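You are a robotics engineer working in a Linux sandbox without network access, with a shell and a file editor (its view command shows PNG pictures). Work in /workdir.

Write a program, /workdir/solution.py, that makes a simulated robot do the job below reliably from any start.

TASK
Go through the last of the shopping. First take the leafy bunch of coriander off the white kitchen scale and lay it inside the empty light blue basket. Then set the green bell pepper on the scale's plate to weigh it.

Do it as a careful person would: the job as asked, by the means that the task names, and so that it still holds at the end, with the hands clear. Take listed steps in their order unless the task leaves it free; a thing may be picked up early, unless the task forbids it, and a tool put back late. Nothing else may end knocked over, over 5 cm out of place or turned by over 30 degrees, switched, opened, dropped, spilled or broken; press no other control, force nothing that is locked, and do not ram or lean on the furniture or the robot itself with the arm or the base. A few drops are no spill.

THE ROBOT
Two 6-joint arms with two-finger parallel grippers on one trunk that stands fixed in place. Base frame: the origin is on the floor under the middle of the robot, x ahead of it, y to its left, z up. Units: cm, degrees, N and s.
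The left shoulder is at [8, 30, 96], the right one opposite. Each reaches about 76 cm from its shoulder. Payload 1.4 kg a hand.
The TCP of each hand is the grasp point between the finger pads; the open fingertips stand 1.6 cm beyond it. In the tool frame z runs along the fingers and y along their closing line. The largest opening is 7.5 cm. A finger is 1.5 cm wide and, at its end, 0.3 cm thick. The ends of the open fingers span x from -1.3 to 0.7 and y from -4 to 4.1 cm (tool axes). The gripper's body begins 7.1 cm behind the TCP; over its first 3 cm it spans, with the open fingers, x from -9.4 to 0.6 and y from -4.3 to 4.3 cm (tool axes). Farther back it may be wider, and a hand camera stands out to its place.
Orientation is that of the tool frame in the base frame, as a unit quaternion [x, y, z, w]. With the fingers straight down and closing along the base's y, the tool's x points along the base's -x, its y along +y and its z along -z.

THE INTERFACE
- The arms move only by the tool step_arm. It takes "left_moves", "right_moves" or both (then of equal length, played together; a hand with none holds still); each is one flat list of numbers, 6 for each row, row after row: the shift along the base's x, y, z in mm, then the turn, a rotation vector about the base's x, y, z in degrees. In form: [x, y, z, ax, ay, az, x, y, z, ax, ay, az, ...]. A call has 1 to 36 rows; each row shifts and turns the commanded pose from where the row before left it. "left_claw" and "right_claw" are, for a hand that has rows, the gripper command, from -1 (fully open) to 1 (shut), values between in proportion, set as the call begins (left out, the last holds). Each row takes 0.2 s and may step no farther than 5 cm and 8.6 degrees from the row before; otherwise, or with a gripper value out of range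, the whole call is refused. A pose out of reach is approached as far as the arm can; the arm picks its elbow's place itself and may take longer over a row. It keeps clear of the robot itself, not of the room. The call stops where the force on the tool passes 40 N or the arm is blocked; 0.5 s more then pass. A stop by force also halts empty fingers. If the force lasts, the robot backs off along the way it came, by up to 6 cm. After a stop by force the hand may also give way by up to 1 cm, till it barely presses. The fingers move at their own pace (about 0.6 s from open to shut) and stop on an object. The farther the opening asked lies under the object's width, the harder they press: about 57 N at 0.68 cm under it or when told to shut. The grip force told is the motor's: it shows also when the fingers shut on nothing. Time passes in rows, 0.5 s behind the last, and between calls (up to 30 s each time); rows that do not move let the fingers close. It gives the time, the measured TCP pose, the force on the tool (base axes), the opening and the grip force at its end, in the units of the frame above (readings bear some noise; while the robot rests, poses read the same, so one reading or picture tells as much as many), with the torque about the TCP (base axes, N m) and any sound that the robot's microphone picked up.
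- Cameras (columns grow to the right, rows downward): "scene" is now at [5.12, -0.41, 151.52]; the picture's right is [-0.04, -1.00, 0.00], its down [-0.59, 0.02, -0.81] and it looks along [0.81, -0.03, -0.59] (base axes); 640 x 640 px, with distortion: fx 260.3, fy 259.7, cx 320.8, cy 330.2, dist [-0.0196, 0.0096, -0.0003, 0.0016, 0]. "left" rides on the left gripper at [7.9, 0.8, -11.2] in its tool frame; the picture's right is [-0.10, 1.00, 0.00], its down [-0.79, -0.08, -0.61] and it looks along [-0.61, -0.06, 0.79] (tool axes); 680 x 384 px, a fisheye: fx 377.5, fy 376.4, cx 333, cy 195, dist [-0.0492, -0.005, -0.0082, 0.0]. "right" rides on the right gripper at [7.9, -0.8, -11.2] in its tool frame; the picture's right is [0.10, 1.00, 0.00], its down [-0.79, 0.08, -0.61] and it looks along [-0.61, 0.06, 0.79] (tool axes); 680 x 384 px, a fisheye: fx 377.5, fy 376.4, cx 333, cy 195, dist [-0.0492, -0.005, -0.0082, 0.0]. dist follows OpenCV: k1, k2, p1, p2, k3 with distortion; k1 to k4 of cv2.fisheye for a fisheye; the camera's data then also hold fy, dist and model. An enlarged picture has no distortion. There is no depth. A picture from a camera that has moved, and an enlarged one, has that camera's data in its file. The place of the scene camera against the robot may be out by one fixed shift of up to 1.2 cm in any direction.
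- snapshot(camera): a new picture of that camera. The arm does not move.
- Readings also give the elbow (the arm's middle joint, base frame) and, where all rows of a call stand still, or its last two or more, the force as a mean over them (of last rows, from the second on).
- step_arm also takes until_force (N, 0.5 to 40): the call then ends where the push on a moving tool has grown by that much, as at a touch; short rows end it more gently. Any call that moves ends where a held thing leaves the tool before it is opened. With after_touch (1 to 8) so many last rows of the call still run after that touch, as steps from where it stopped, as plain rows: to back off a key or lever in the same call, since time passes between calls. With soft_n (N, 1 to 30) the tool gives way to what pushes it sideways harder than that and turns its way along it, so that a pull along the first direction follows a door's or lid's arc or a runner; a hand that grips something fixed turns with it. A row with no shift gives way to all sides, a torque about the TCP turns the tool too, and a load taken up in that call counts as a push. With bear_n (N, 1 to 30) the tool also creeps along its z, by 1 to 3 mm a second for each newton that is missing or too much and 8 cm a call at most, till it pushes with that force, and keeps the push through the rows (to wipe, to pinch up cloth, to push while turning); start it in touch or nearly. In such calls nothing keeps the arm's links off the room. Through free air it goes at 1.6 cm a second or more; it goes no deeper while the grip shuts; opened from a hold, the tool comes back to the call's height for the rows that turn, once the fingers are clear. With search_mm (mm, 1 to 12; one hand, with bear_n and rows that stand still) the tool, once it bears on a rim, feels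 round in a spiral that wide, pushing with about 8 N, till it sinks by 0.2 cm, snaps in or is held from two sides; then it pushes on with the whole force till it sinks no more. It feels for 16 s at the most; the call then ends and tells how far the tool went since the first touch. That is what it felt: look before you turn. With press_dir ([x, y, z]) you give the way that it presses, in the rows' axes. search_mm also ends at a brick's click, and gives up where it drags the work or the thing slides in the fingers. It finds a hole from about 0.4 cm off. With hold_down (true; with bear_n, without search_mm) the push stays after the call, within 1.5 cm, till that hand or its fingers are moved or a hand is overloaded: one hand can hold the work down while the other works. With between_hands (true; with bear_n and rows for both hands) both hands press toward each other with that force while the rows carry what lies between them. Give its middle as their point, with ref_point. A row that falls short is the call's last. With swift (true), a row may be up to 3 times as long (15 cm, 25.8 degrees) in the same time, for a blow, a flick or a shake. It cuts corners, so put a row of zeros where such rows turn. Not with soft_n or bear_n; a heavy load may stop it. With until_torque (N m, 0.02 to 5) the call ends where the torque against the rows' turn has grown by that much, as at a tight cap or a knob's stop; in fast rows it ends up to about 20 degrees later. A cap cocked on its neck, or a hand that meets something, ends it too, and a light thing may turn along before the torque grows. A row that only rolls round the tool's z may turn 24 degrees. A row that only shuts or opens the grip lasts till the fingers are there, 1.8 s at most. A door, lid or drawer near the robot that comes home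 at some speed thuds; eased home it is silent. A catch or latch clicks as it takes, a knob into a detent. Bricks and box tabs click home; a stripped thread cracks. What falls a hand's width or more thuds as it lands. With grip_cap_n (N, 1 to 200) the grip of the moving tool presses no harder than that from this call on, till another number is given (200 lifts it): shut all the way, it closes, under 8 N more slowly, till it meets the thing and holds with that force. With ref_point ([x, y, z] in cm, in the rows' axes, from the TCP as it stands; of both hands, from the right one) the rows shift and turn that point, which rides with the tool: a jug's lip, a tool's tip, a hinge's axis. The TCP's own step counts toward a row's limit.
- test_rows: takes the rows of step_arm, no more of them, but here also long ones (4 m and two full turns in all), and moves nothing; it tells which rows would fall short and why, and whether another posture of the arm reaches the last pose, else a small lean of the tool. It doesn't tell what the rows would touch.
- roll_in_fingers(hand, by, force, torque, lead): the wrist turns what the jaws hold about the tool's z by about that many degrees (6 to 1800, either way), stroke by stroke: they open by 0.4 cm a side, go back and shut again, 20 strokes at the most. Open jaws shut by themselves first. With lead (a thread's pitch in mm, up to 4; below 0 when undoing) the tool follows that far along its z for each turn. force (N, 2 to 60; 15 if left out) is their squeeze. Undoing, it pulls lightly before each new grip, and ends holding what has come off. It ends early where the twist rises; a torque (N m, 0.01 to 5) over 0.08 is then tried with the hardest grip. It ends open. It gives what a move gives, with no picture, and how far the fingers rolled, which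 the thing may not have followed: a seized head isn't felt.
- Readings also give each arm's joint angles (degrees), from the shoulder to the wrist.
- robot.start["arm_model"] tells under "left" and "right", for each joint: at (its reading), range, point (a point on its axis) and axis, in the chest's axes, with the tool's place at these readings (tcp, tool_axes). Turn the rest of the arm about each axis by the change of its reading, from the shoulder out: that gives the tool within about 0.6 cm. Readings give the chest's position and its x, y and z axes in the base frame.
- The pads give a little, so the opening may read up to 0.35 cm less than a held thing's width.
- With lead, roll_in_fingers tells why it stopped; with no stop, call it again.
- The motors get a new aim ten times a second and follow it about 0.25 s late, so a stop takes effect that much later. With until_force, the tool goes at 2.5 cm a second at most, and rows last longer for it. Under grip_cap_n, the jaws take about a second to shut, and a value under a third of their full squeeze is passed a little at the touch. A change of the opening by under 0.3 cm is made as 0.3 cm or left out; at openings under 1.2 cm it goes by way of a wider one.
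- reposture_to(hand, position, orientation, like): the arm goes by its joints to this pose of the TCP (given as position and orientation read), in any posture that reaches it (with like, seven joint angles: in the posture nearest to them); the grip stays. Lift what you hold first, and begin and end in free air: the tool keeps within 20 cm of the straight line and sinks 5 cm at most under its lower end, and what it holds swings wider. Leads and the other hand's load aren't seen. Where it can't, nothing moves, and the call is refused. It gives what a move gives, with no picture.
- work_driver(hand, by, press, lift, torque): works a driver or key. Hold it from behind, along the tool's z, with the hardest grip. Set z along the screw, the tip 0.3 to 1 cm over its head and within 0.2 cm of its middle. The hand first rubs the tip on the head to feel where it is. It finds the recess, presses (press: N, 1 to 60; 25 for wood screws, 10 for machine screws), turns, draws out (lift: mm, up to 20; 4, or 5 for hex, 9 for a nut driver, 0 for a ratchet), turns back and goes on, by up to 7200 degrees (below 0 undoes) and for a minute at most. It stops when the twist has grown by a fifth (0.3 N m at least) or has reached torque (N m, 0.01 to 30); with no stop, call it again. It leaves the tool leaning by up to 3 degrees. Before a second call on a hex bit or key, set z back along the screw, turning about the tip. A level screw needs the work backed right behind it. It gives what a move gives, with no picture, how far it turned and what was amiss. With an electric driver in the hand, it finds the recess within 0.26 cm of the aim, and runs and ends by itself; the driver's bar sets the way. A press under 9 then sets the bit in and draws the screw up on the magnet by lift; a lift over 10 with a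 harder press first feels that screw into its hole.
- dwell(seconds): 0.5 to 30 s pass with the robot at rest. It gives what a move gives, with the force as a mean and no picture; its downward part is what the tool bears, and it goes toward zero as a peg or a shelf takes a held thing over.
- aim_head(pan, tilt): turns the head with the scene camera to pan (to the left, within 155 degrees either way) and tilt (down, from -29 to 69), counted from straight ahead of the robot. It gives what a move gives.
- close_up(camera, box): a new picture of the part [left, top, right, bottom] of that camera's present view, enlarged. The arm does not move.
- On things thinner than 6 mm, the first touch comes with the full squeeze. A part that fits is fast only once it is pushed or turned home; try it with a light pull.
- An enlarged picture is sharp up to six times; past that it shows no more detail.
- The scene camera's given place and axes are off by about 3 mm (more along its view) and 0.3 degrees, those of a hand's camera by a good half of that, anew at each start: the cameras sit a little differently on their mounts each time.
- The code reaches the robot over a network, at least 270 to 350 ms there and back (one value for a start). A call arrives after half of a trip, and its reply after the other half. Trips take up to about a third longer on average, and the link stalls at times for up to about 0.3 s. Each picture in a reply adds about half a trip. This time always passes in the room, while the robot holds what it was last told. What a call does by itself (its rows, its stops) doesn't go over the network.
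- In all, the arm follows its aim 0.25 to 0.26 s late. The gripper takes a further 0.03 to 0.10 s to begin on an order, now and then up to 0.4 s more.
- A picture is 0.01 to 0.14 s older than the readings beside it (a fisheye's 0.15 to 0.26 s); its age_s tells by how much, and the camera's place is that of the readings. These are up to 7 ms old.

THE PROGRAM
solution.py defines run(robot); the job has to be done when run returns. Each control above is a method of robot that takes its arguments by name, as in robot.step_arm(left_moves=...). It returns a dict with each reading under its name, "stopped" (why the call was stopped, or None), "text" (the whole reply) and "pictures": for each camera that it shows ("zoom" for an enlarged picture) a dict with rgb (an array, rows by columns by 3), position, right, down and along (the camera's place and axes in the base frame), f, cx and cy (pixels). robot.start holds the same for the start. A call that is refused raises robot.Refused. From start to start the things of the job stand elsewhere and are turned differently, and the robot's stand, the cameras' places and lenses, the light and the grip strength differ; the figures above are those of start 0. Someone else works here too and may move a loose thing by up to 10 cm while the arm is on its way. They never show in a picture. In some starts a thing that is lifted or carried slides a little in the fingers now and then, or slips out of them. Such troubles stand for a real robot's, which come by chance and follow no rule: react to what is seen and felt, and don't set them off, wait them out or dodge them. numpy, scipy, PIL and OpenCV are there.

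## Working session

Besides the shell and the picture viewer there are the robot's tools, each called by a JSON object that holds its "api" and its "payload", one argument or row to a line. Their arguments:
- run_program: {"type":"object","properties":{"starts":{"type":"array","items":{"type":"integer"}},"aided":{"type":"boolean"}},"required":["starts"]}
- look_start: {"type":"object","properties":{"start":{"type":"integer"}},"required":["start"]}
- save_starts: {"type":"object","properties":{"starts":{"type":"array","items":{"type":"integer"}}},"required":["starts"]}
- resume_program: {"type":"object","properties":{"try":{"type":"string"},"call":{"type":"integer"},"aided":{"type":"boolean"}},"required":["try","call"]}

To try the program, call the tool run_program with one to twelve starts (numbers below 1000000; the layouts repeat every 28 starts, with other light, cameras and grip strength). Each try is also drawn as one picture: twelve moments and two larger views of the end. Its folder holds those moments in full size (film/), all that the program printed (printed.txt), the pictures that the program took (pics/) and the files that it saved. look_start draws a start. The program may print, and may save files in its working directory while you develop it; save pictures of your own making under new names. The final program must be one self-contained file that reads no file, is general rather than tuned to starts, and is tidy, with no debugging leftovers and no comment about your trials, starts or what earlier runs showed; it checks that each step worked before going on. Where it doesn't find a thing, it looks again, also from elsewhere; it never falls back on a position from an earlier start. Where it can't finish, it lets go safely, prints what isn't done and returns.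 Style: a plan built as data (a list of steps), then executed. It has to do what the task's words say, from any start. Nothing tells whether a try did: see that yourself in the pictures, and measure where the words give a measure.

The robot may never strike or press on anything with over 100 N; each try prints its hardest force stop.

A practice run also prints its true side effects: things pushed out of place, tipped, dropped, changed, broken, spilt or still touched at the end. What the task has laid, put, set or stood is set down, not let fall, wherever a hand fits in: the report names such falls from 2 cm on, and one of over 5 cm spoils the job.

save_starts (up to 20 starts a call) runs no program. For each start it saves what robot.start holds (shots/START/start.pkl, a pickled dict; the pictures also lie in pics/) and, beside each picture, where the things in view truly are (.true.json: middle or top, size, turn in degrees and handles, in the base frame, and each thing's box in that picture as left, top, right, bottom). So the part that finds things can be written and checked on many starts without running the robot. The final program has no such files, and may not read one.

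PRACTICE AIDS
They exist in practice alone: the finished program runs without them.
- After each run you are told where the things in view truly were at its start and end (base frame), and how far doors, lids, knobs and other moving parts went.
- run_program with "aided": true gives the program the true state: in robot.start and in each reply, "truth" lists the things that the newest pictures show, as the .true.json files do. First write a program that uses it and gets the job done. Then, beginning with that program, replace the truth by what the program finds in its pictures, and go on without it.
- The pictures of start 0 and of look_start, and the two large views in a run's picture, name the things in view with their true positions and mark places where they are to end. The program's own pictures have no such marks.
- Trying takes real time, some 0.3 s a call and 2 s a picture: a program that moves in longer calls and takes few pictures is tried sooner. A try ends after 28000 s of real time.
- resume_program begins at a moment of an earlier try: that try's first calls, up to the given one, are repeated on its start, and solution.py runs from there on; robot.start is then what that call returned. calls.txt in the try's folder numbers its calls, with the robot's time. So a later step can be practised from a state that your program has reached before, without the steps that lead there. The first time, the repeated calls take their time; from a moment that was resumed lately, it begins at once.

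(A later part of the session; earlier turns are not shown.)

View /workdir/view/m0.png

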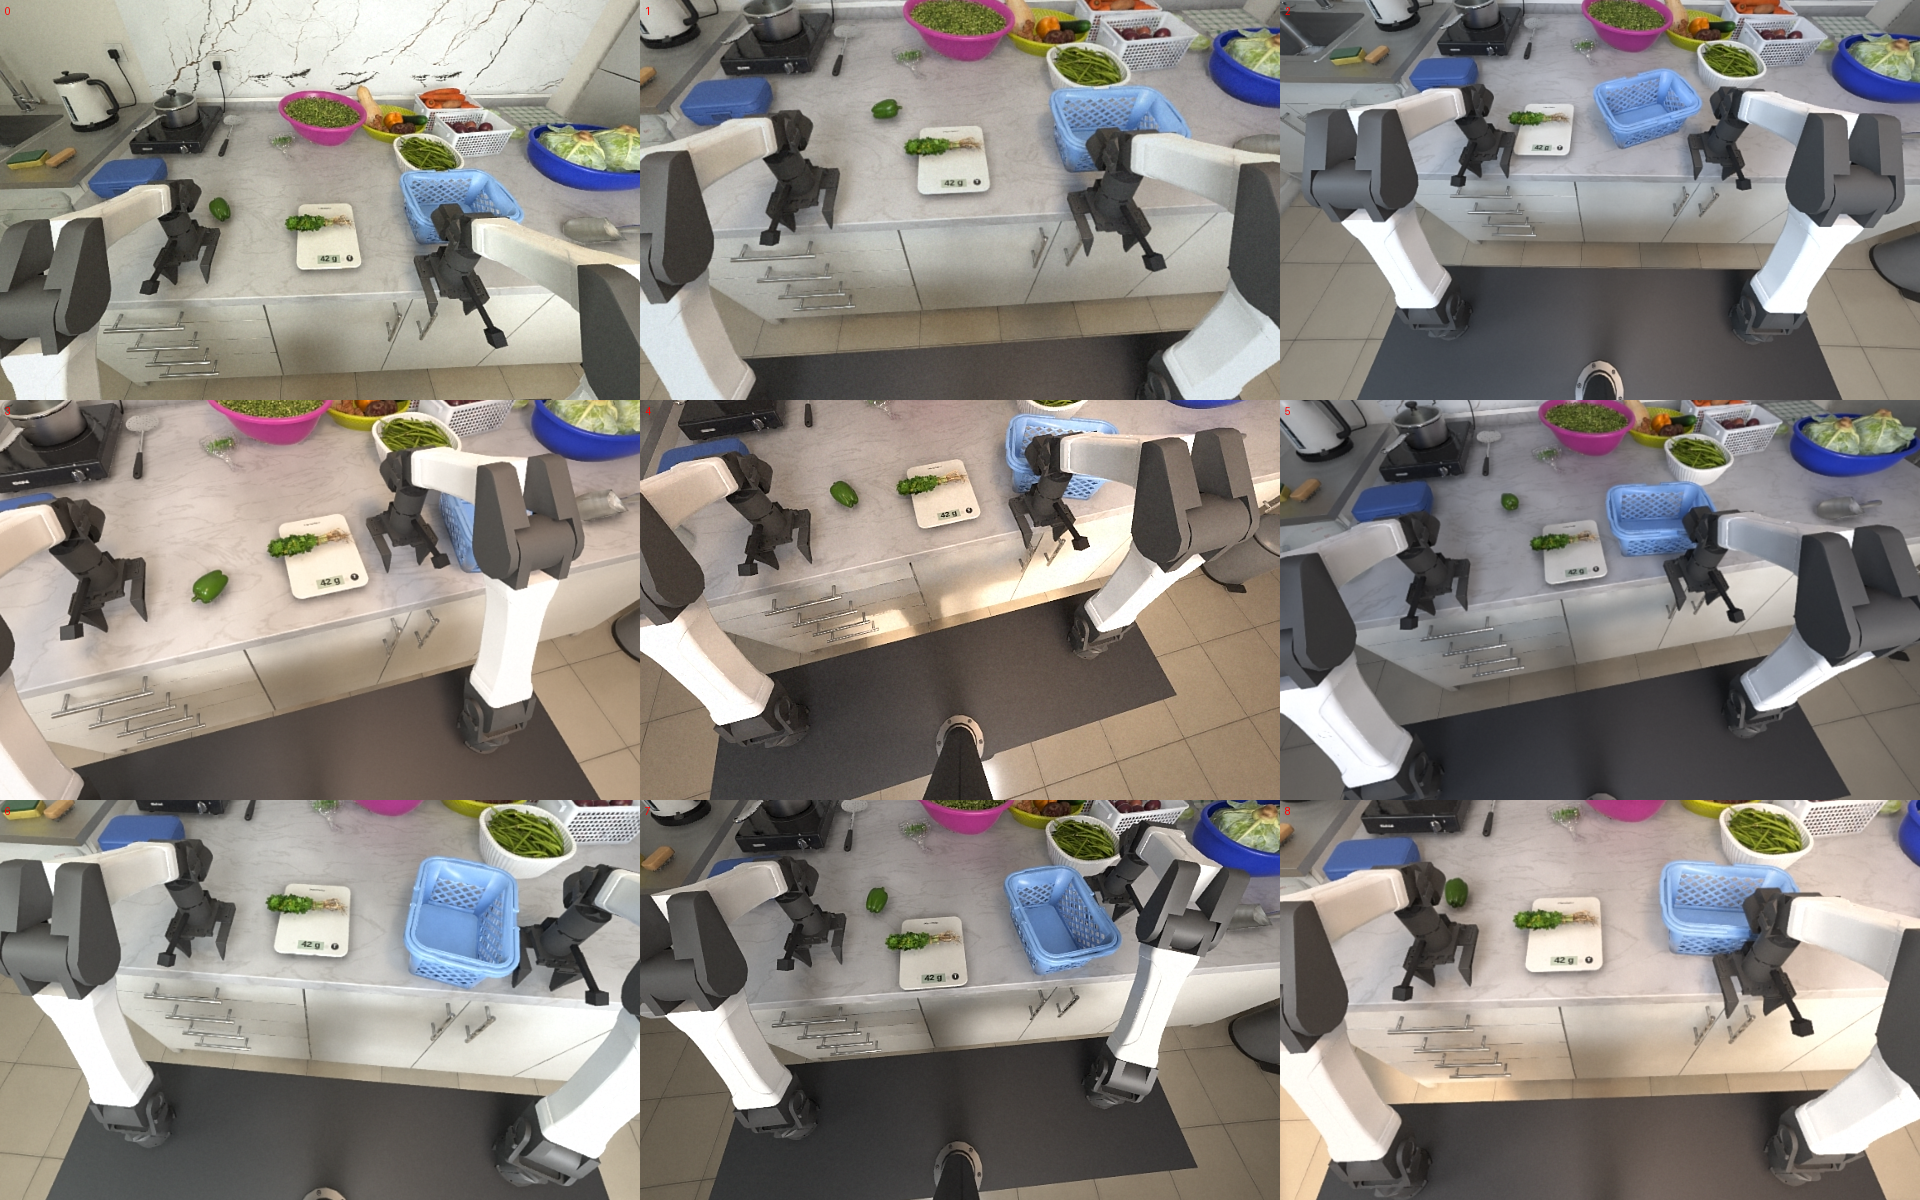

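View /workdir/view/m1.png

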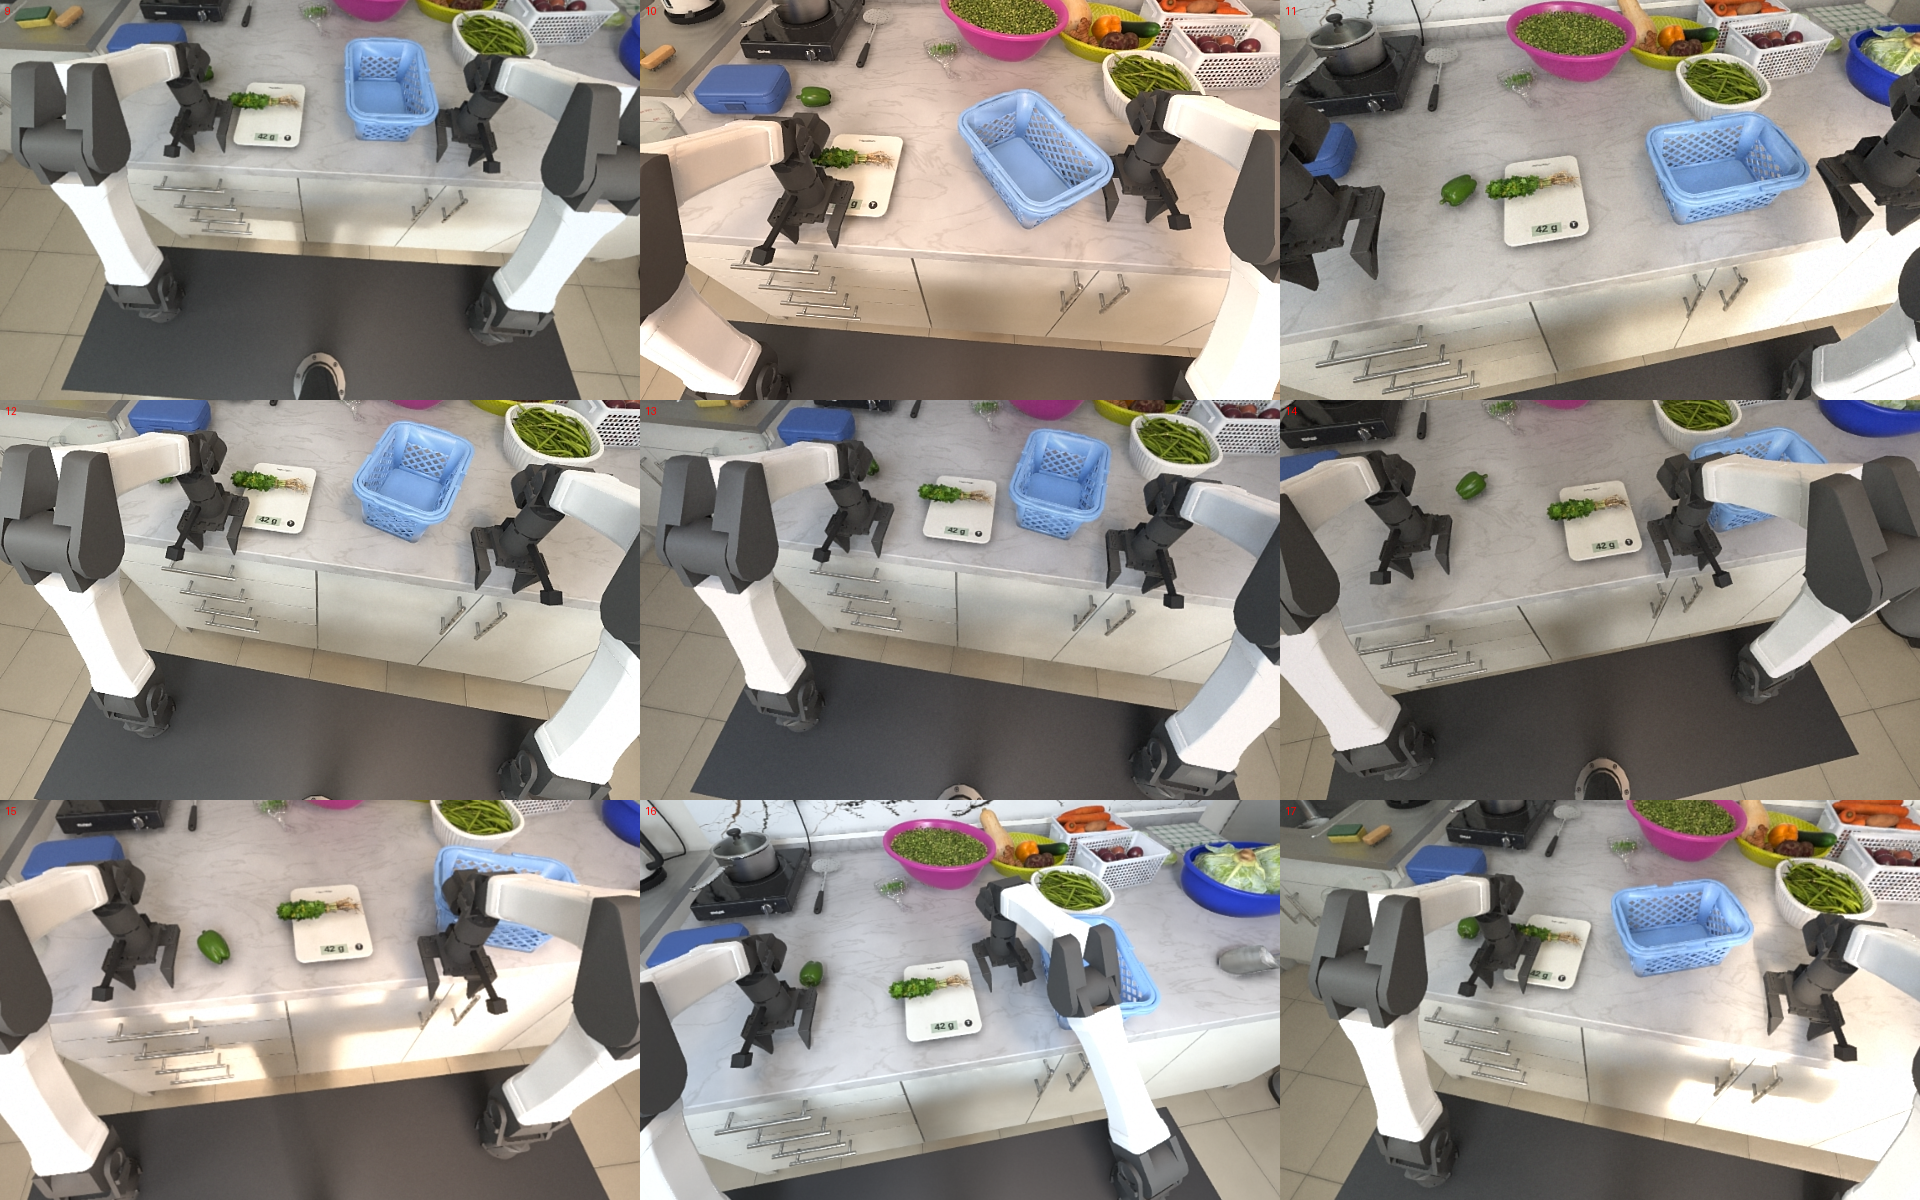

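View /workdir/view/m2.png

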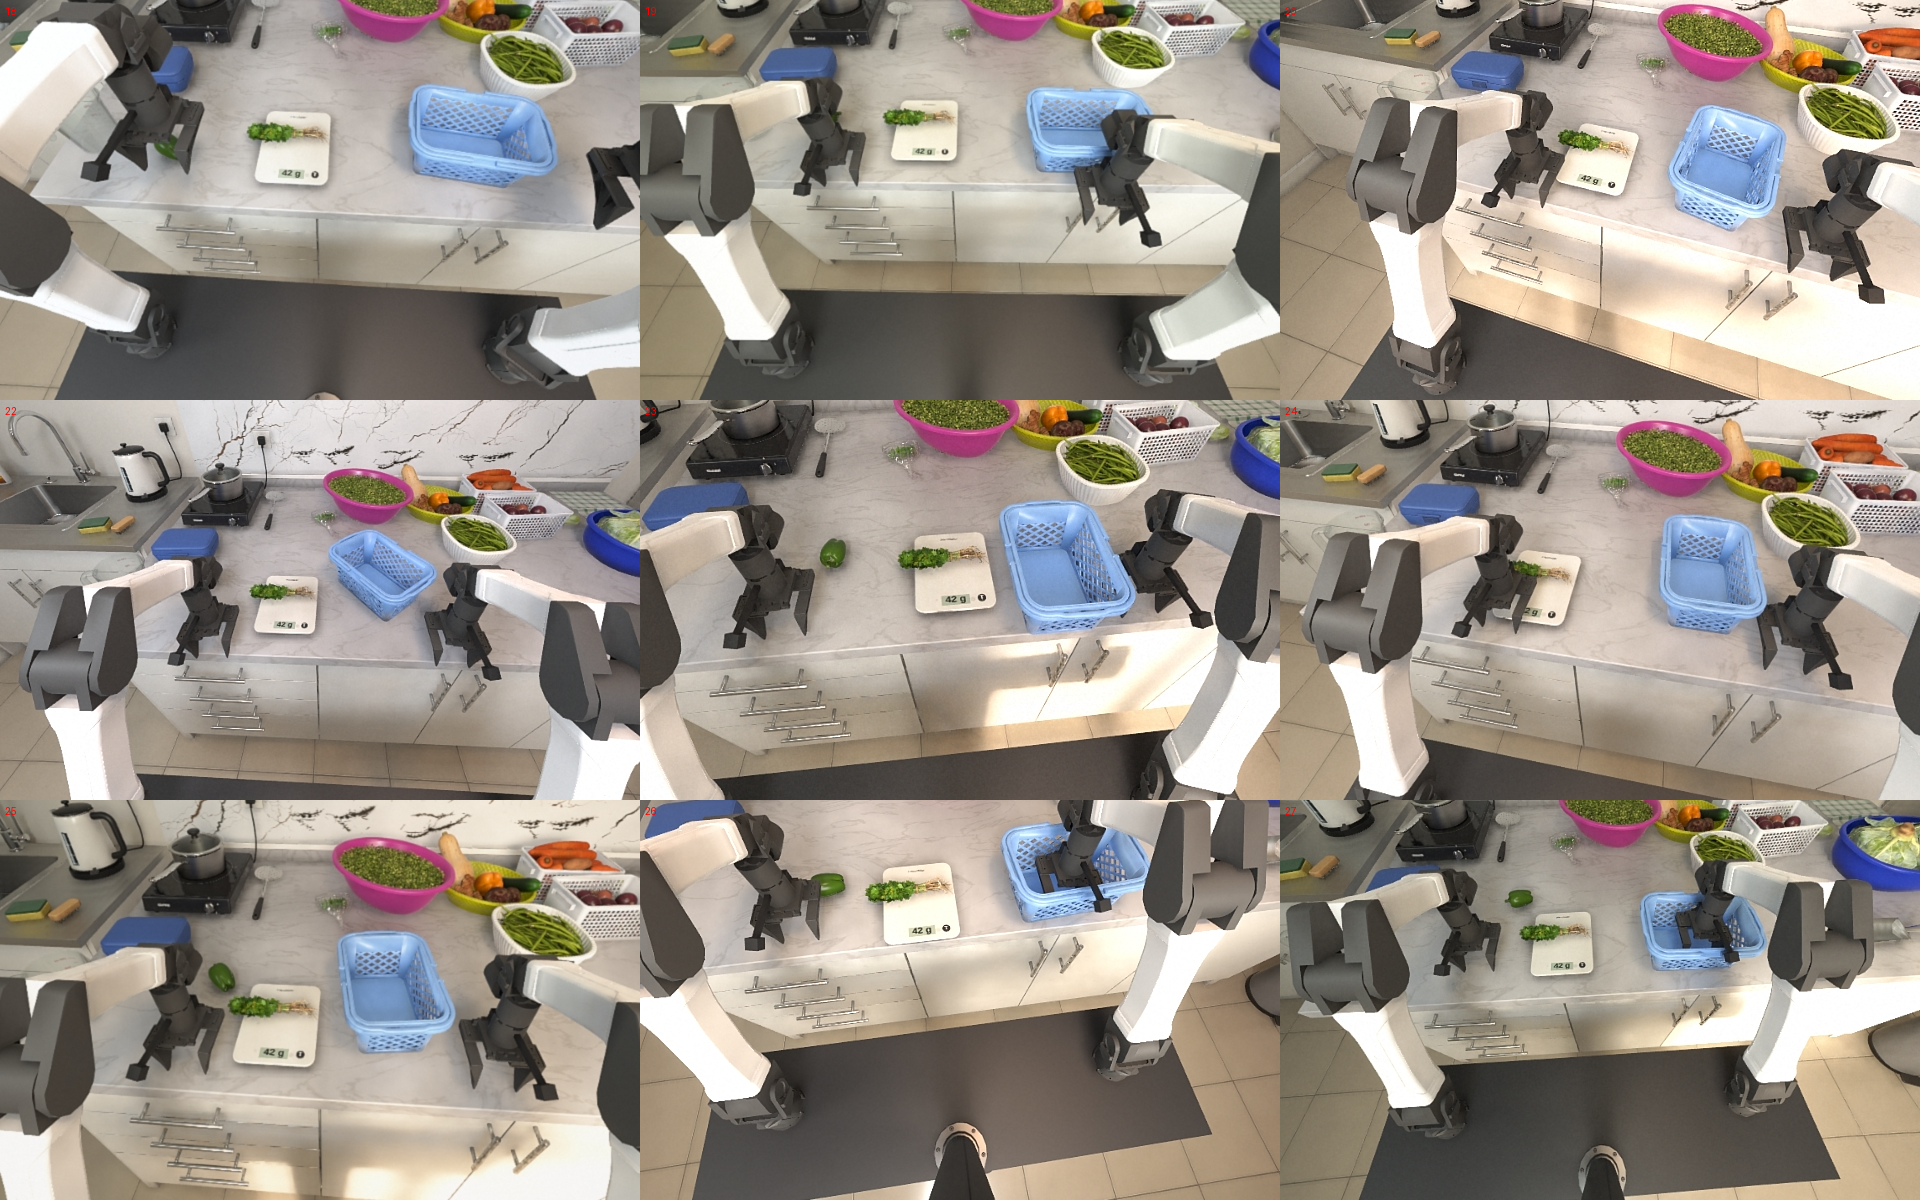

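```bash
cd /workdir; cat > kin0.py <<'E'
import pickle, numpy as np
from scipy.spatial.transform import Rotation as Rot
np.set_printoptions(precision=2,suppress=True,linewidth=150)
def fk(m,q):
    R=np.eye(3);t=np.zeros(3);pts=[];axs=[]
    for i in range(7):
        a=np.array(m['axis'][i]);p=np.array(m['point'][i])
        pts.append(R@p+t);axs.append(R@a)
        if not a.any(): continue
        r=Rot.from_rotvec(a/np.linalg.norm(a)*np.radians(q[i]-m['at'][i])).as_matrix()
        t=R@(p-r@p)+t;R=R@r
    return R@np.array(m['tcp'])+t,R@np.array(m['tool_axes']).T,np.array(pts),np.array(axs)
for st in [0,7,11]:
  s=pickle.load(open(f'shots/{st}/start.pkl','rb'))
  for h in ['left','right']:
    m=s['arm_model'][h]
    print(st,h,m['at'],m['range'])
    p,R,pts,axs=fk(m,[0,0,0,90,90,90,0])
    print(p,R.ravel());print(np.c_[pts,axs])
E
python3 kin0.py
```

```text
0 left [-0.26, 26.72, 0.0, 93.21, 59.7, 89.72, -0.22] [[-148.0, 173.0], [-88.0, 118.0], [0.0, 0.0], [2.0, 175.0], [-88.0, 88.0], [2.0, 178.0], [-118.0, 118.0]]
[28.1  30.    8.37] [-1.  0.  0. -0.  1.  0.  0.  0. -1.]
[[ 6.   30.   -4.09  0.    0.   -1.  ]
 [ 8.   30.    0.    0.    1.    0.  ]
 [ 8.   30.    0.    0.    0.    0.  ]
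 [ 8.   30.   26.4   0.    1.   -0.  ]
 [32.51 30.   32.4   0.    1.   -0.  ]
 [36.45 30.   25.    1.   -0.   -0.  ]
 [32.51 29.99 21.47 -0.   -0.    1.  ]]
0 right [0.24, 8.07, 0.0, 118.35, 53.7, 90.32, -0.15] [[-148.0, 173.0], [-88.0, 118.0], [0.0, 0.0], [2.0, 175.0], [-88.0, 88.0], [2.0, 178.0], [-118.0, 118.0]]
[ 28.1  -30.     8.37] [-1. -0. -0. -0.  1. -0.  0. -0. -1.]
[[  6.   -30.    -4.09   0.     0.     1.  ]
 [  8.   -30.     0.    -0.     1.     0.  ]
 [  8.   -30.     0.     0.     0.     0.  ]
 [  8.   -29.99  26.4   -0.     1.     0.  ]
 [ 32.5  -29.99  32.4   -0.     1.     0.  ]
 [ 36.46 -30.    24.99  -1.    -0.     0.  ]
 [ 32.5  -30.    21.47  -0.    -0.    -1.  ]]
7 left [-0.28, 26.09, 0.0, 91.99, 61.16, 90.25, -0.25] [[-148.0, 173.0], [-88.0, 118.0], [0.0, 0.0], [2.0, 175.0], [-88.0, 88.0], [2.0, 178.0], [-118.0, 118.0]]
[28.1  30.    8.36] [-1. -0. -0. -0.  1.  0.  0.  0. -1.]
[[ 6.   30.   -4.09  0.    0.   -1.  ]
 [ 8.   30.    0.   -0.    1.    0.  ]
 [ 8.   30.    0.    0.    0.    0.  ]
 [ 8.   29.99 26.4  -0.    1.   -0.  ]
 [32.5  29.99 32.4  -0.    1.   -0.  ]
 [36.45 30.   25.    1.    0.   -0.  ]
 [32.51 30.   21.47  0.   -0.    1.  ]]
7 right [-17.5, 50.38, 0.0, 51.95, 75.89, 90.28, -17.12] [[-148.0, 173.0], [-88.0, 118.0], [0.0, 0.0], [2.0, 175.0], [-88.0, 88.0], [2.0, 178.0], [-118.0, 118.0]]
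[ 28.11 -30.     8.37] [-1.  0. -0.  0.  1.  0.  0.  0. -1.]
[[  6.   -30.    -4.09   0.     0.     1.  ]
 [  8.   -30.     0.    -0.     1.     0.  ]
 [  8.   -30.     0.     0.     0.     0.  ]
 [  8.   -29.99  26.39  -0.     1.     0.  ]
 [ 32.51 -30.    32.39  -0.     1.     0.  ]
 [ 36.46 -30.    25.    -1.     0.     0.  ]
 [ 32.51 -30.    21.47  -0.     0.    -1.  ]]
11 left [-0.26, 4.83, 0.0, 87.39, 87.73, 90.32, -0.28] [[-148.0, 173.0], [-88.0, 118.0], [0.0, 0.0], [2.0, 175.0], [-88.0, 88.0], [2.0, 178.0], [-118.0, 118.0]]
[28.1  30.    8.37] [-1.  0.  0.  0.  1.  0. -0.  0. -1.]
[[ 6.   30.   -4.09  0.    0.   -1.  ]
 [ 8.   30.    0.    0.    1.    0.  ]
 [ 8.   30.    0.    0.    0.    0.  ]
 [ 8.   30.   26.4   0.    1.   -0.  ]
 [32.5  30.   32.4   0.    1.   -0.  ]
 [36.45 30.   25.    1.   -0.    0.  ]
 [32.5  30.   21.47 -0.   -0.    1.  ]]
11 right [-36.2, 1.32, 0.0, 90.73, 87.59, 90.55, -35.95] [[-148.0, 173.0], [-88.0, 118.0], [0.0, 0.0], [2.0, 175.0], [-88.0, 88.0], [2.0, 178.0], [-118.0, 118.0]]
[ 28.1  -30.     8.37] [-1.  0. -0.  0.  1.  0. -0.  0. -1.]
[[  6.   -30.    -4.09   0.     0.     1.  ]
 [  8.   -30.     0.     0.     1.     0.  ]
 [  8.   -30.     0.     0.     0.     0.  ]
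 [  8.   -30.    26.4    0.     1.     0.  ]
 [ 32.5  -30.01  32.4    0.     1.    -0.  ]
 [ 36.45 -30.    25.    -1.     0.    -0.  ]
 [ 32.5  -30.    21.47  -0.     0.    -1.  ]]
```

```bash
cd /workdir; cat > solution.py <<'E'
import numpy as np, os, sys, pickle
def show(tag,r):
    print(tag,{k:v for k,v in r.items() if k not in('pictures','text','truth','arm_model') and ('left' in k or k in('t','stopped'))}, list(r.get('pictures',{})))
def run(robot):
    print(os.getcwd(), os.listdir('.'), os.path.exists('/workdir/kin0.py'), sys.version, os.cpu_count())
    print([a for a in dir(robot) if not a.startswith('_')])
    s=robot.start
    r=robot.step_arm(left_moves=[0,0,30,0,0,0]*4,right_moves=[0,0,30,0,0,0]*4)
    print(r['text']); show('up',r)
    r=robot.step_arm(left_moves=[0,0,0,0,0,0]*2); show('still',r)
    r=robot.step_arm(left_moves=[0,0,0,0,0,0]*2); show('still',r)
    r=robot.step_arm(left_moves=[0,0,5,0,0,0]*2); show('+1',r)
    r=robot.step_arm(left_moves=[0,0,-5,0,0,0]*2); show('-1',r)
    r=robot.step_arm(left_moves=[0,0,-5,0,0,0]*2); show('-1',r)
    r=robot.step_arm(left_moves=[0,0,5,0,0,0]*2); show('+1',r)
    r=robot.test_rows(left_moves=[150,0,0,0,0,0]); print(r)
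    r=robot.aim_head(pan=0,tilt=50); show('head',r); print(r['text'])
    r=robot.snapshot(camera='scene'); print(r['text'])
    r=robot.close_up(camera='scene',box=[270,290,390,410]); print(r['text']); print({k:v for k,v in r['pictures']['zoom'].items() if k!='rgb'}, r['pictures']['zoom']['rgb'].shape)
    r=robot.close_up(camera='scene',box=[160,270,280,390])
    r=robot.close_up(camera='scene',box=[380,250,560,430])
    r=robot.close_up(camera='scene',box=[90,250,270,430])
    r=robot.close_up(camera='scene',box=[60,100,580,480]);print({k:v for k,v in r['pictures']['zoom'].items() if k!='rgb'}, r['pictures']['zoom']['rgb'].shape)
    print(r.get('truth'))
E
```

```text
(no output)
```

{"api": "run_program", "payload": {
  "starts": [0],
  "aided": true
}}

```text
start 0: the program ran to its end; ended at 14 s after 15 calls; force stops 0; side effects: none; picture: runs/003_start0/film.png
truly, at the start (base frame, cm): coriander bunch middle [55.0, -1.6, 89.5], turned -90.0 degrees; green pepper middle [62.7, 29.2, 88.6], turned 37.0 degrees; kitchen scale pan top [54.8, -4.1, 87.8], turned -90.0 degrees; kitchen scale tare button middle [44.4, -9.6, 87.9], slid to -0.0 (shut 0.0, open 0.2); right basket handle middle [55.9, -30.2, 98.6], turned to -0.0 degrees (shut 0.0, open 100.0); top left unit drawer middle [58.8, 43.5, 73.5], slid to 0.0 (shut 0.0, open 47.5); blue basket middle [56.1, -40.6, 92.5], turned 91.0 degrees; kitchen scale middle [53.0, -4.1, 86.9], turned -90.0 degrees; left basket handle middle [56.3, -51.0, 98.6], turned to -0.0 degrees (shut 0.0, open 100.0); second left unit drawer middle [58.8, 43.5, 60.1], slid to 0.0 (shut 0.0, open 47.5); measuring jug middle [53.0, 72.0, 93.2], turned 110.0 degrees; right middle cupboard door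 middle [38.9, -46.3, 48.5], turned to 0.0 degrees (shut 0.0, open 108.0); green bean middle [72.7, -41.7, 94.5], turned -103.0 degrees
truly, at the end (base frame, cm): coriander bunch middle [55.0, -1.6, 89.5], turned -90.0 degrees; green pepper middle [62.7, 29.2, 88.6], turned 37.0 degrees; kitchen scale pan top [54.8, -4.1, 87.8], turned -90.0 degrees; right basket handle middle [55.9, -30.2, 98.6], turned to -0.0 degrees (shut 0.0, open 100.0); kitchen scale tare button middle [44.4, -9.6, 87.9], slid to -0.0 (shut 0.0, open 0.2); blue basket middle [56.1, -40.6, 92.5], turned 91.0 degrees; left basket handle middle [56.3, -51.0, 98.6], turned to -0.0 degrees (shut 0.0, open 100.0); top left unit drawer middle [58.8, 43.5, 73.5], slid to 0.0 (shut 0.0, open 47.5); kitchen scale middle [53.0, -4.1, 86.9], turned -90.0 degrees; measuring jug middle [53.0, 72.0, 93.2], turned 110.0 degrees; green bean middle [72.7, -41.7, 94.5], turned -103.0 degrees
truly, parts that move: kitchen scale tare button slides from 0 (shut) to 2 (open) mm: -0 at the start, -0 to -0 on the way, -0 at the end; right basket handle turns from 0 (shut) to 100 (open) degrees: -0 at the start, -0 to -0 on the way, -0 at the end; top left unit drawer slides from 0 (shut) to 475 (open) mm: 0 at the start, 0 to 0 on the way, 0 at the end; left basket handle turns from 0 (shut) to 100 (open) degrees: -0 at the start, -0 to -0 on the way, -0 at the end; second left unit drawer slides from 0 (shut) to 475 (open) mm: 0 at the start, 0 to 0 on the way, 0 at the end; right middle cupboard door turns from 0 (shut) to 108 (open) degrees: 0 at the start, 0 to 0 on the way, 0 at the end
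bow: [10.2, -30.0, 122.31]
chest position: [0.0, -0.0, 95.99]
chest axes: [[1.0, 0.0, 0.0], [0.0, 1.0, 0.0], [0.0, 0.0, 1.0]]
head pan, tilt: [0.0, 49.9]
taken
5.31 times; it has an f, cx and cy of its own
{'position': array([ 3.880e+00, -1.000e-02,  1.493e+02]), 'right': array([-5.e-04, -1.e+00,  0.e+00]), 'down': array([-7.653e-01,  4.000e-04, -6.437e-01]), 'along': array([ 6.437e-01, -3.000e-04, -7.653e-01]), 'f': 1381.0, 'cx': 271.5, 'cy': 214.0, 'age_s': 0.083} (640, 640, 3)
{'position': array([ 3.880e+00, -1.000e-02,  1.493e+02]), 'right': array([-5.e-04, -1.e+00,  0.e+00]), 'down': array([-7.653e-01,  4.000e-04, -6.437e-01]), 'along': array([ 6.437e-01, -3.000e-04, -7.653e-01]), 'f': 317.2, 'cx': 322.5, 'cy': 369.0, 'age_s': 0.093} (640, 640, 3)
[{'name': 'coriander bunch', 'centre': [55.0, -1.6, 89.5], 'size': [19.2, 4.1, 3.4], 'yaw': -90.0, 'tilt': 1, 'foot_top_z': [87.6, 91.3]}, {'name': 'green pepper', 'centre': [62.7, 29.2, 88.6], 'size': [9.1, 5.5, 5.4], 'yaw': 37.0, 'tilt': 20, 'foot_top_z': [84.5, 92.7]}, {'name': 'kitchen scale pan', 'top': [54.8, -4.1, 87.8], 'size': [14.6, 14.0], 'yaw': -90.0}, {'name': 'right basket handle', 'centre': [55.9, -30.2, 98.6], 'handles': [[55.9, -26.2, 98.6]], 'moves': 'turns', 'axis': [1.0, 0.02, 0.0], 'pivot': [56.1, -38.1, 98.6], 'now': -0.0, 'shut_open': [0.0, 100.0]}, {'name': 'kitchen scale tare button', 'centre': [44.4, -9.6, 87.9], 'handles': [[44.4, -9.6, 88.1]], 'moves': 'slides', 'axis': [0.0, 0.0, -1.0], 'now': -0.0, 'shut_open': [0.0, 0.2]}, {'name': 'blue basket', 'centre': [56.1, -40.6, 92.5], 'size': [28.8, 21.0, 13.0], 'yaw': 91.0, 'tilt': 0, 'foot_top_z': [86.0, 99.0]}, {'name': 'left basket handle', 'centre': [56.3, -51.0, 98.6], 'handles': [[56.3, -55.0, 98.6]], 'moves': 'turns', 'axis': [-1.0, -0.02, 0.0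], 'pivot': [56.1, -43.1, 98.6], 'now': -0.0, 'shut_open': [0.0, 100.0]}, {'name': 'top left unit drawer', 'centre': [58.8, 43.5, 73.5], 'handles': [[34.2, 43.5, 75.1]], 'moves': 'slides', 'axis': [-1.0, 0.0, 0.0], 'now': 0.0, 'shut_open': [0.0, 47.5]}, {'name': 'kitchen scale', 'centre': [53.0, -4.1, 86.9], 'size': [17.0, 22.0, 1.8], 'yaw': -90.0, 'tilt': 0, 'foot_top_z': [86.0, 87.8]}, {'name': 'measuring jug', 'centre': [53.0, 72.0, 93.2], 'size': [17.3, 12.0, 14.5], 'yaw': 110.0, 'tilt': 0, 'foot_top_z': [86.0, 100.5], 'handles': [[50.3, 79.6, 94.0]]}, {'name': 'green bean', 'centre': [72.7, -41.7, 94.5], 'size': [8.5, 1.4, 1.4], 'yaw': -103.0, 'tilt': 54, 'foot_top_z': [93.1, 96.0]}]
```

```bash
cd /workdir; ls -R runs/003_start0; cat runs/003_start0/calls.txt; head -c 9000 runs/003_start0/printed.txt
```

```text
runs/003_start0:
calls.txt
film
film.png
pics
printed.txt
solution.py

runs/003_start0/film:
00_0s.png
01_0s.png
02_5s.png
03_5s.png
04_5s.png
05_11s.png
06_11s.png
07_11s.png
08_11s.png
09_11s.png
10_14s.png
11_14s.png

runs/003_start0/pics:
000_left.json
000_left.png
000_right.json
000_right.png
000_scene.json
000_scene.png
012_scene.json
012_scene.png
013_zoom.json
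013_zoom.png
014_zoom.json
014_zoom.png
015_zoom.json
015_zoom.png
016_zoom.json
016_zoom.png
017_zoom.json
017_zoom.png
1 1.5 s step_arm
2 2.8 s step_arm
3 4.1 s step_arm
4 5.3 s step_arm
5 6.6 s step_arm
6 7.9 s step_arm
7 9.1 s step_arm
8 9.5 s test_rows
9 11.0 s aim_head
10 11.4 s snapshot
11 11.9 s close_up
12 12.4 s close_up
13 13.0 s close_up
14 13.5 s close_up
15 14.0 s close_up
/workdir/runs/003_start0 ['.link', 'solution.py', 'printed.txt', 'pics'] True 3.13.15 (main, Aug  5 2026, 12:25:43) [GCC 15.3.0] 2
['Refused', 'start']
t: 1.5
left_position: [39.69, 30.04, 100.46]
left_orientation: [0.0, 1.0, -0.002, 0.004]
left_wrist_force: [-1.8, 0.3, -2.3]
left_moment: [0.01, -0.02, -0.06]
left_finger_gap: 7.49
left_grip_force: 0.1
left_joint angles: [-0.2, 24.9, 0.0, 68.5, 86.3, 89.7, -0.2]
left_elbow: [19.11, 30.0, 119.9]
right_position: [30.74, -29.9, 100.14]
right_orientation: [-0.004, 1.0, -0.003, -0.004]
right_wrist_force: [-4.2, -0.5, -3.1]
right_moment: [0.01, -0.09, 0.03]
right_finger_gap: 7.49
right_grip_force: 0.1
right_joint angles: [0.5, 4.7, 0.0, 94.9, 80.9, 90.3, 0.0]
right_elbow: [10.2, -30.0, 122.31]
left joints allow a turn about the tool's z of: [120.0, -120.0]
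right joints allow a turn about the tool's z of: [120.0, -120.0]
chest position: [0.0, -0.0, 95.99]
chest axes: [[1.0, 0.0, 0.0], [0.0, 1.0, 0.0], [0.0, 0.0, 1.0]]
head pan, tilt: [-2.4, 36.0]
up {'stopped': None, 't': 1.5, 'left_position': [39.69, 30.04, 100.46], 'left_orientation': [0.0, 1.0, -0.002, 0.004], 'left_wrist_force': [-1.8, 0.3, -2.3], 'left_moment': [0.01, -0.02, -0.06], 'left_finger_gap': 7.49, 'left_grip_force': 0.1, 'left_joint angles': [-0.2, 24.9, 0.0, 68.5, 86.3, 89.7, -0.2], 'left_elbow': [19.11, 30.0, 119.9], "left joints allow a turn about the tool's z of": [120.0, -120.0]} []
still {'stopped': None, 't': 2.8, 'left_position': [39.69, 30.05, 100.45], 'left_orientation': [0.0, 1.0, -0.002, 0.004], 'left_wrist_force': [-2.0, -0.7, -2.2], 'left_mean force': [-2.8, 0.34, -1.76], 'left_moment': [-0.02, -0.03, -0.01], 'left_finger_gap': 7.49, 'left_grip_force': 0.1, 'left_joint angles': [-0.2, 24.9, 0.0, 68.4, 86.3, 89.7, -0.2], 'left_elbow': [19.11, 30.0, 119.9], "left joints allow a turn about the tool's z of": [120.0, -120.0]} []
still {'stopped': None, 't': 4.1, 'left_position': [39.7, 30.05, 100.46], 'left_orientation': [0.0, 1.0, -0.002, 0.004], 'left_wrist_force': [-3.9, 0.6, -1.2], 'left_mean force': [-2.73, 0.34, -1.69], 'left_moment': [0.0, -0.03, 0.03], 'left_finger_gap': 7.49, 'left_grip_force': 0.0, 'left_joint angles': [-0.2, 24.9, 0.0, 68.4, 86.3, 89.7, -0.2], 'left_elbow': [19.11, 30.0, 119.9], "left joints allow a turn about the tool's z of": [120.0, -120.0]} []
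+1 {'stopped': None, 't': 5.3, 'left_position': [39.99, 30.07, 101.07], 'left_orientation': [-0.001, 1.0, -0.003, 0.012], 'left_wrist_force': [-5.9, -0.5, -4.6], 'left_moment': [-0.01, -0.1, 0.0], 'left_finger_gap': 7.49, 'left_grip_force': 0.0, 'left_joint angles': [-0.3, 25.0, 0.0, 66.7, 86.9, 89.7, -0.2], 'left_elbow': [19.09, 30.11, 119.91], 'left hand out of reach, approached as far as the arm can': 'row 2 (row 2: joint 4 at its end (1 is at the shoulder); short by 0.5 cm and 0.0 degrees)', "left joints allow a turn about the tool's z of": [120.0, -120.0]} []
-1 {'stopped': None, 't': 6.6, 'left_position': [39.85, 30.08, 100.21], 'left_orientation': [-0.001, 1.0, -0.003, 0.005], 'left_wrist_force': [2.2, -0.3, 0.7], 'left_moment': [0.02, 0.01, -0.03], 'left_finger_gap': 7.49, 'left_grip_force': 0.1, 'left_joint angles': [-0.3, 25.0, 0.0, 68.8, 85.6, 89.7, -0.2], 'left_elbow': [19.09, 30.11, 119.91], "left joints allow a turn about the tool's z of": [120.0, -120.0]} []
-1 {'stopped': None, 't': 7.9, 'left_position': [39.85, 30.1, 98.81], 'left_orientation': [-0.001, 1.0, -0.003, 0.001], 'left_wrist_force': [4.8, 0.3, 2.3], 'left_moment': [-0.02, 0.05, -0.03], 'left_finger_gap': 7.49, 'left_grip_force': 0.1, 'left_joint angles': [-0.3, 25.0, 0.0, 72.1, 82.8, 89.7, -0.2], 'left_elbow': [19.2, 30.09, 119.89], "left joints allow a turn about the tool's z of": [120.0, -120.0]} []
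+1 {'stopped': None, 't': 9.1, 'left_position': [39.76, 30.08, 99.7], 'left_orientation': [-0.001, 1.0, -0.003, 0.002], 'left_wrist_force': [-3.2, 0.2, -1.6], 'left_moment': [0.01, -0.03, -0.02], 'left_finger_gap': 7.49, 'left_grip_force': 0.1, 'left_joint angles': [-0.2, 25.0, 0.0, 70.0, 84.8, 89.7, -0.2], 'left_elbow': [19.2, 30.09, 119.89], "left joints allow a turn about the tool's z of": [120.0, -120.0]} []
{'stopped': None, 'text': 'left hand would fall short: row 1 (row 1: joint 4 at its end (1 is at the shoulder); short by 12.6 cm and 0.0 degrees; no clear posture reaches the last pose from here; it does with the tool turned by [21.0, -21.0, 0.0] degrees about the base axes)', 'left hand would fall short': 'row 1 (row 1: joint 4 at its end (1 is at the shoulder); short by 12.6 cm and 0.0 degrees; no clear posture reaches the last pose from here; it does with the tool turned by [21.0, -21.0, 0.0] degrees about the base axes)', 'truth': [{'name': 'coriander bunch', 'centre': [55.0, -1.6, 89.5], 'size': [19.2, 4.1, 3.4], 'yaw': -90.0, 'tilt': 1, 'foot_top_z': [87.6, 91.3]}, {'name': 'green pepper', 'centre': [62.7, 29.2, 88.6], 'size': [9.1, 5.5, 5.4], 'yaw': 37.0, 'tilt': 20, 'foot_top_z': [84.5, 92.7]}, {'name': 'kitchen scale pan', 'top': [54.8, -4.1, 87.8], 'size': [14.6, 14.0], 'yaw': -90.0}, {'name': 'right basket handle', 'centre': [55.9, -30.2, 98.6], 'handles': [[55.9, -26.2, 98.6]], 'moves': 'turns', 'axis': [1.0, 0.02, 0.0], 'pivot': [56.1, -38.1, 98.6], 'now': -0.0, 'shut_open': [0.0, 100.0]}, {'name': 'kitchen scale tare button', 'centre': [44.4, -9.6, 87.9], 'handles': [[44.4, -9.6, 88.1]], 'moves': 'slides', 'axis': [0.0, 0.0, -1.0], 'now': -0.0, 'shut_open': [0.0, 0.2]}, {'name': 'blue basket', 'centre': [56.1, -40.6, 92.5], 'size': [28.8, 21.0, 13.0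], 'yaw': 91.0, 'tilt': 0, 'foot_top_z': [86.0, 99.0]}, {'name': 'left basket handle', 'centre': [56.3, -51.0, 98.6], 'handles': [[56.3, -55.0, 98.6]], 'moves': 'turns', 'axis': [-1.0, -0.02, 0.0], 'pivot': [56.1, -43.1, 98.6], 'now': -0.0, 'shut_open': [0.0, 100.0]}, {'name': 'top left unit drawer', 'centre': [58.8, 43.5, 73.5], 'handles': [[34.2, 43.5, 75.1]], 'moves': 'slides', 'axis': [-1.0, 0.0, 0.0], 'now': 0.0, 'shut_open': [0.0, 47.5]}, {'name': 'kitchen scale', 'centre': [53.0, -4.1, 86.9], 'size': [17.0, 22.0, 1.8], 'yaw': -90.0, 'tilt': 0, 'foot_top_z': [86.0, 87.8]}, {'name': 'measuring jug', 'centre': [53.0, 72.0, 93.2], 'size': [17.3, 12.0, 14.5], 'yaw': 110.0, 'tilt': 0, 'foot_top_z': [86.0, 100.5], 'handles': [[50.3, 79.6, 94.0]]}, {'name': 'green bean', 'centre': [72.7, -41.7, 94.5], 'size': [8.5, 1.4, 1.4], 'yaw': -103.0, 'tilt': 54, 'foot_top_z': [93.1, 96.0]}], 'pictures': {}}
head {'stopped': None, 't': 11.0, 'left_position': [39.77, 30.07, 99.71], 'left_orientation': [-0.001, 1.0, -0.003, 0.002], 'left_wrist_force': [-2.1, 1.1, -3.1], 'left_moment': [-0.02, -0.01, -0.02], 'left_finger_gap': 7.49, 'left_grip_force': 0.0, 'left_joint angles': [-0.2, 25.0, 0.0, 70.0, 84.8, 89.7, -0.2], 'left_elbow': [19.1, 30.1, 119.9]} []
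t: 11.0
left_position: [39.77, 30.07, 99.71]
left_orientation: [-0.001, 1.0, -0.003, 0.002]
left_wrist_force: [-2.1, 1.1, -3.1]
left_moment: [-0.02, -0.01, -0.02]
left_finger_gap: 7.49
left_grip_force: 0.0
left_joint angles: [-0.2, 25.0, 0.0, 70.0, 84.8, 89.7, -0.2]
left_elbow: [19.1, 30.1, 119.9]
right_position: [30.78, -29.9, 100.18]
right_orientation: [-0.004, 1.0, -0.003, -0.003]
right_wrist_force: [-0.7, -0.7, -2.2]
right_moment: [-0.03, -0.01, 0.01]
right_finger_gap: 7.49
right_grip_force: 0.0
right_joint angles: [0.5, 4.7, 0.0, 94.8, 80.9, 90.3, 0.0]
right_elbow: [10.2, -30.0, 122.31]
chest position: [0.0, -0.0, 95.99]
chest axes: [[1.0, 0.0, 0.0], [0.0, 1.0, 0.0], [0.0, 0.0, 1.0]]
head pan, tilt: [0.0, 49.9]
taken
5.31 times; it has an f, cx and cy of its own
{'position': array([ 3.880e+00, -1.000e-02,  1.493e+02]), 'right': array([-5.e-04, -1.e+00,  0.e+00]), 'down': array([-7.653e-01,  4.000e-04, -6.437e-01]), 'along': array([ 6.437e-01, -3.000e-04, -7.653e-01]), 'f': 1381.0, 'cx': 271.5, 'cy': 214.0, 'age_s': 0.083} (640, 640, 3)
{'position': array([ 3.880e+00, -1.000e-02,  1.493e+02]), 'right': array([-5.e-04, -1.e+00,  0.e+00]), 'down': array([-7.653e-01,  4.000e-04, -6.437e-01]), 'along': array([ 6.437e-01, -3.000e-04, -7.653e-01]), 'f': 317.2, 'cx': 322.5, 'cy': 369.0, 'age_s': 0.093} (640, 640, 3)
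[{'name': 'coriander bunch', 'centre': [55.0, -1.6, 89.5], 'size': [19.2, 4.1, 3.4], 'yaw': -90.0, 'tilt': 1, 'foot_top_z': [87.6, 91.3]}, {'name': 'green pepper', 'centre': [62.7, 29.2, 88.6], 'size': [9.1, 5.5, 5.4], 'yaw': 37.0, 'tilt': 20, 'foot_top_z': [84.5, 92.7]}, {'name': 'kitchen scale pan', 'top': [54.8, -4.1, 87.8], 'size': [14.6, 14.0], 'yaw': -90.0}, {'name': 'right basket handle', 'centre': [55.9, -30.2, 98.6], 'handles': [[55.9, -26.2, 98.6]], 'moves': 'turns', 'axis': [1.0, 0.02, 0.0], 'pivot': [56.1, -38.1, 98.6], 'now': -0.0, 'shut_open': [0.0, 100.0]}, {'name': 'kitchen scale tare button', 'centre': [44.4, -9.6, 87.9], 'handles': [[44.4, -9.6, 88.1]], 'moves': 'slides', 'axis': [0.0, 0.0, -1.0], 'now': -0.0, 'shut_open': [0.0, 0.2]}, {'name': 'blue basket', 'centre': [56.1, -40.6, 92.5], 'size': [28.8, 21.0, 13.0], 'yaw': 91.0, 'tilt': 
```

View /workdir/runs/003_start0/film.png

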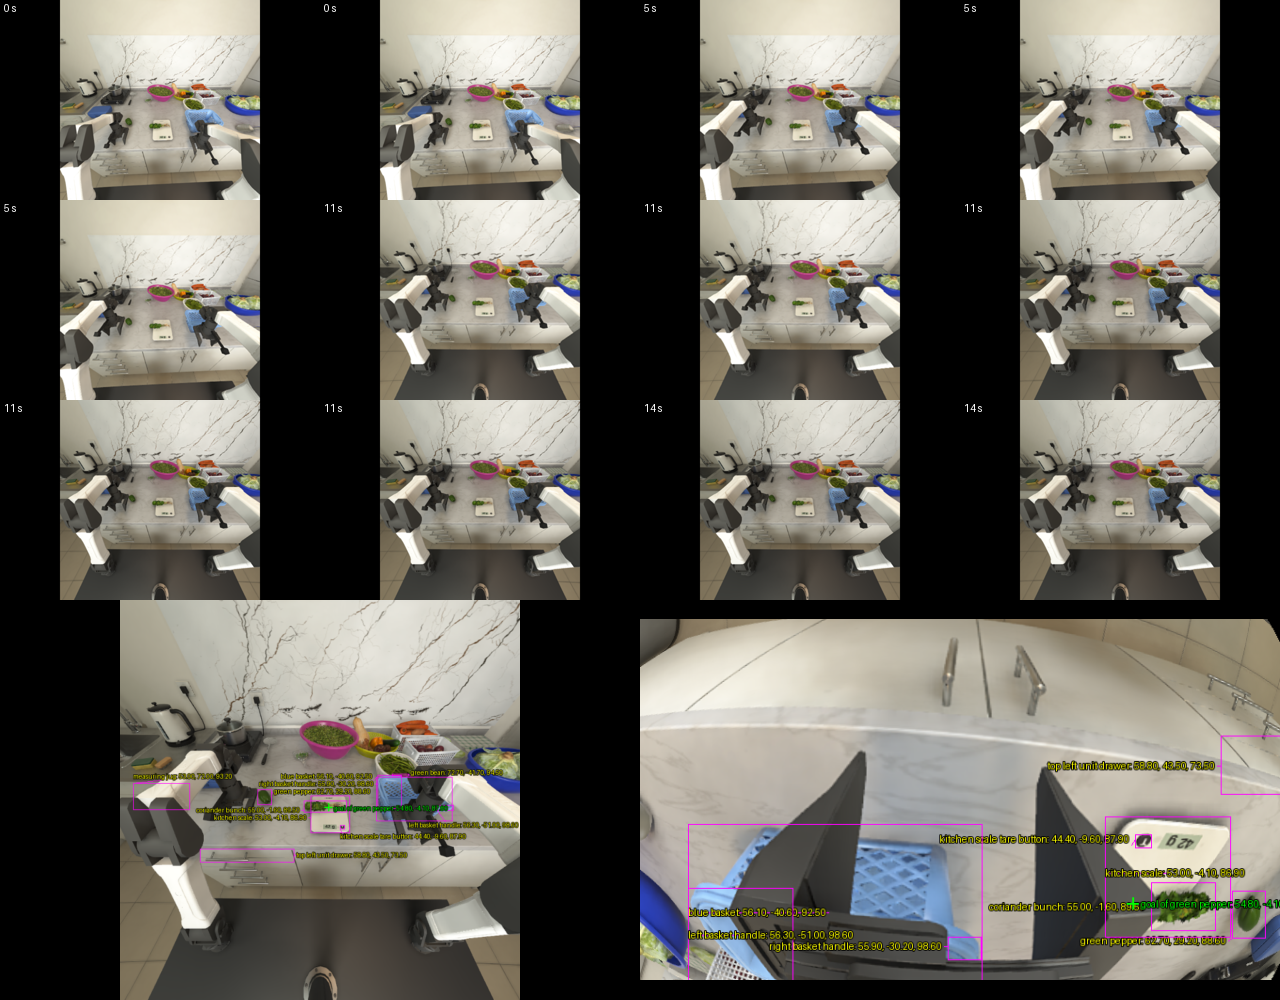

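```bash
cd /workdir; cat > mont.py <<'E'
import sys
from PIL import Image, ImageDraw
import os
def mont(files,out,cols=2,w=640):
    ims=[Image.open(f).convert('RGB') for f in files]
    ims=[im.resize((w,int(im.height*w/im.width)),Image.LANCZOS) for im in ims]
    rows=[ims[i:i+cols] for i in range(0,len(ims),cols)]
    H=sum(max(i.height for i in r) for r in rows)
    M=Image.new('RGB',(w*cols,H));y=0;k=0
    for r in rows:
        for j,im in enumerate(r):
            d=ImageDraw.Draw(im);t='/'.join(files[k].split('/')[-3:]);d.rectangle((0,0,6*len(t)+4,12),fill=(0,0,0));d.text((2,0),t,fill=(255,255,0));k+=1
            M.paste(im,(j*w,y))
        y+=max(i.height for i in r)
    M.save(out)
if __name__=='__main__':
    mont(sys.argv[4:],sys.argv[1],int(sys.argv[2]),int(sys.argv[3]))
E
python3 mont.py view/a.png 2 640 runs/003_start0/pics/01[3-6]_zoom.png
```

```text
(no output)
```

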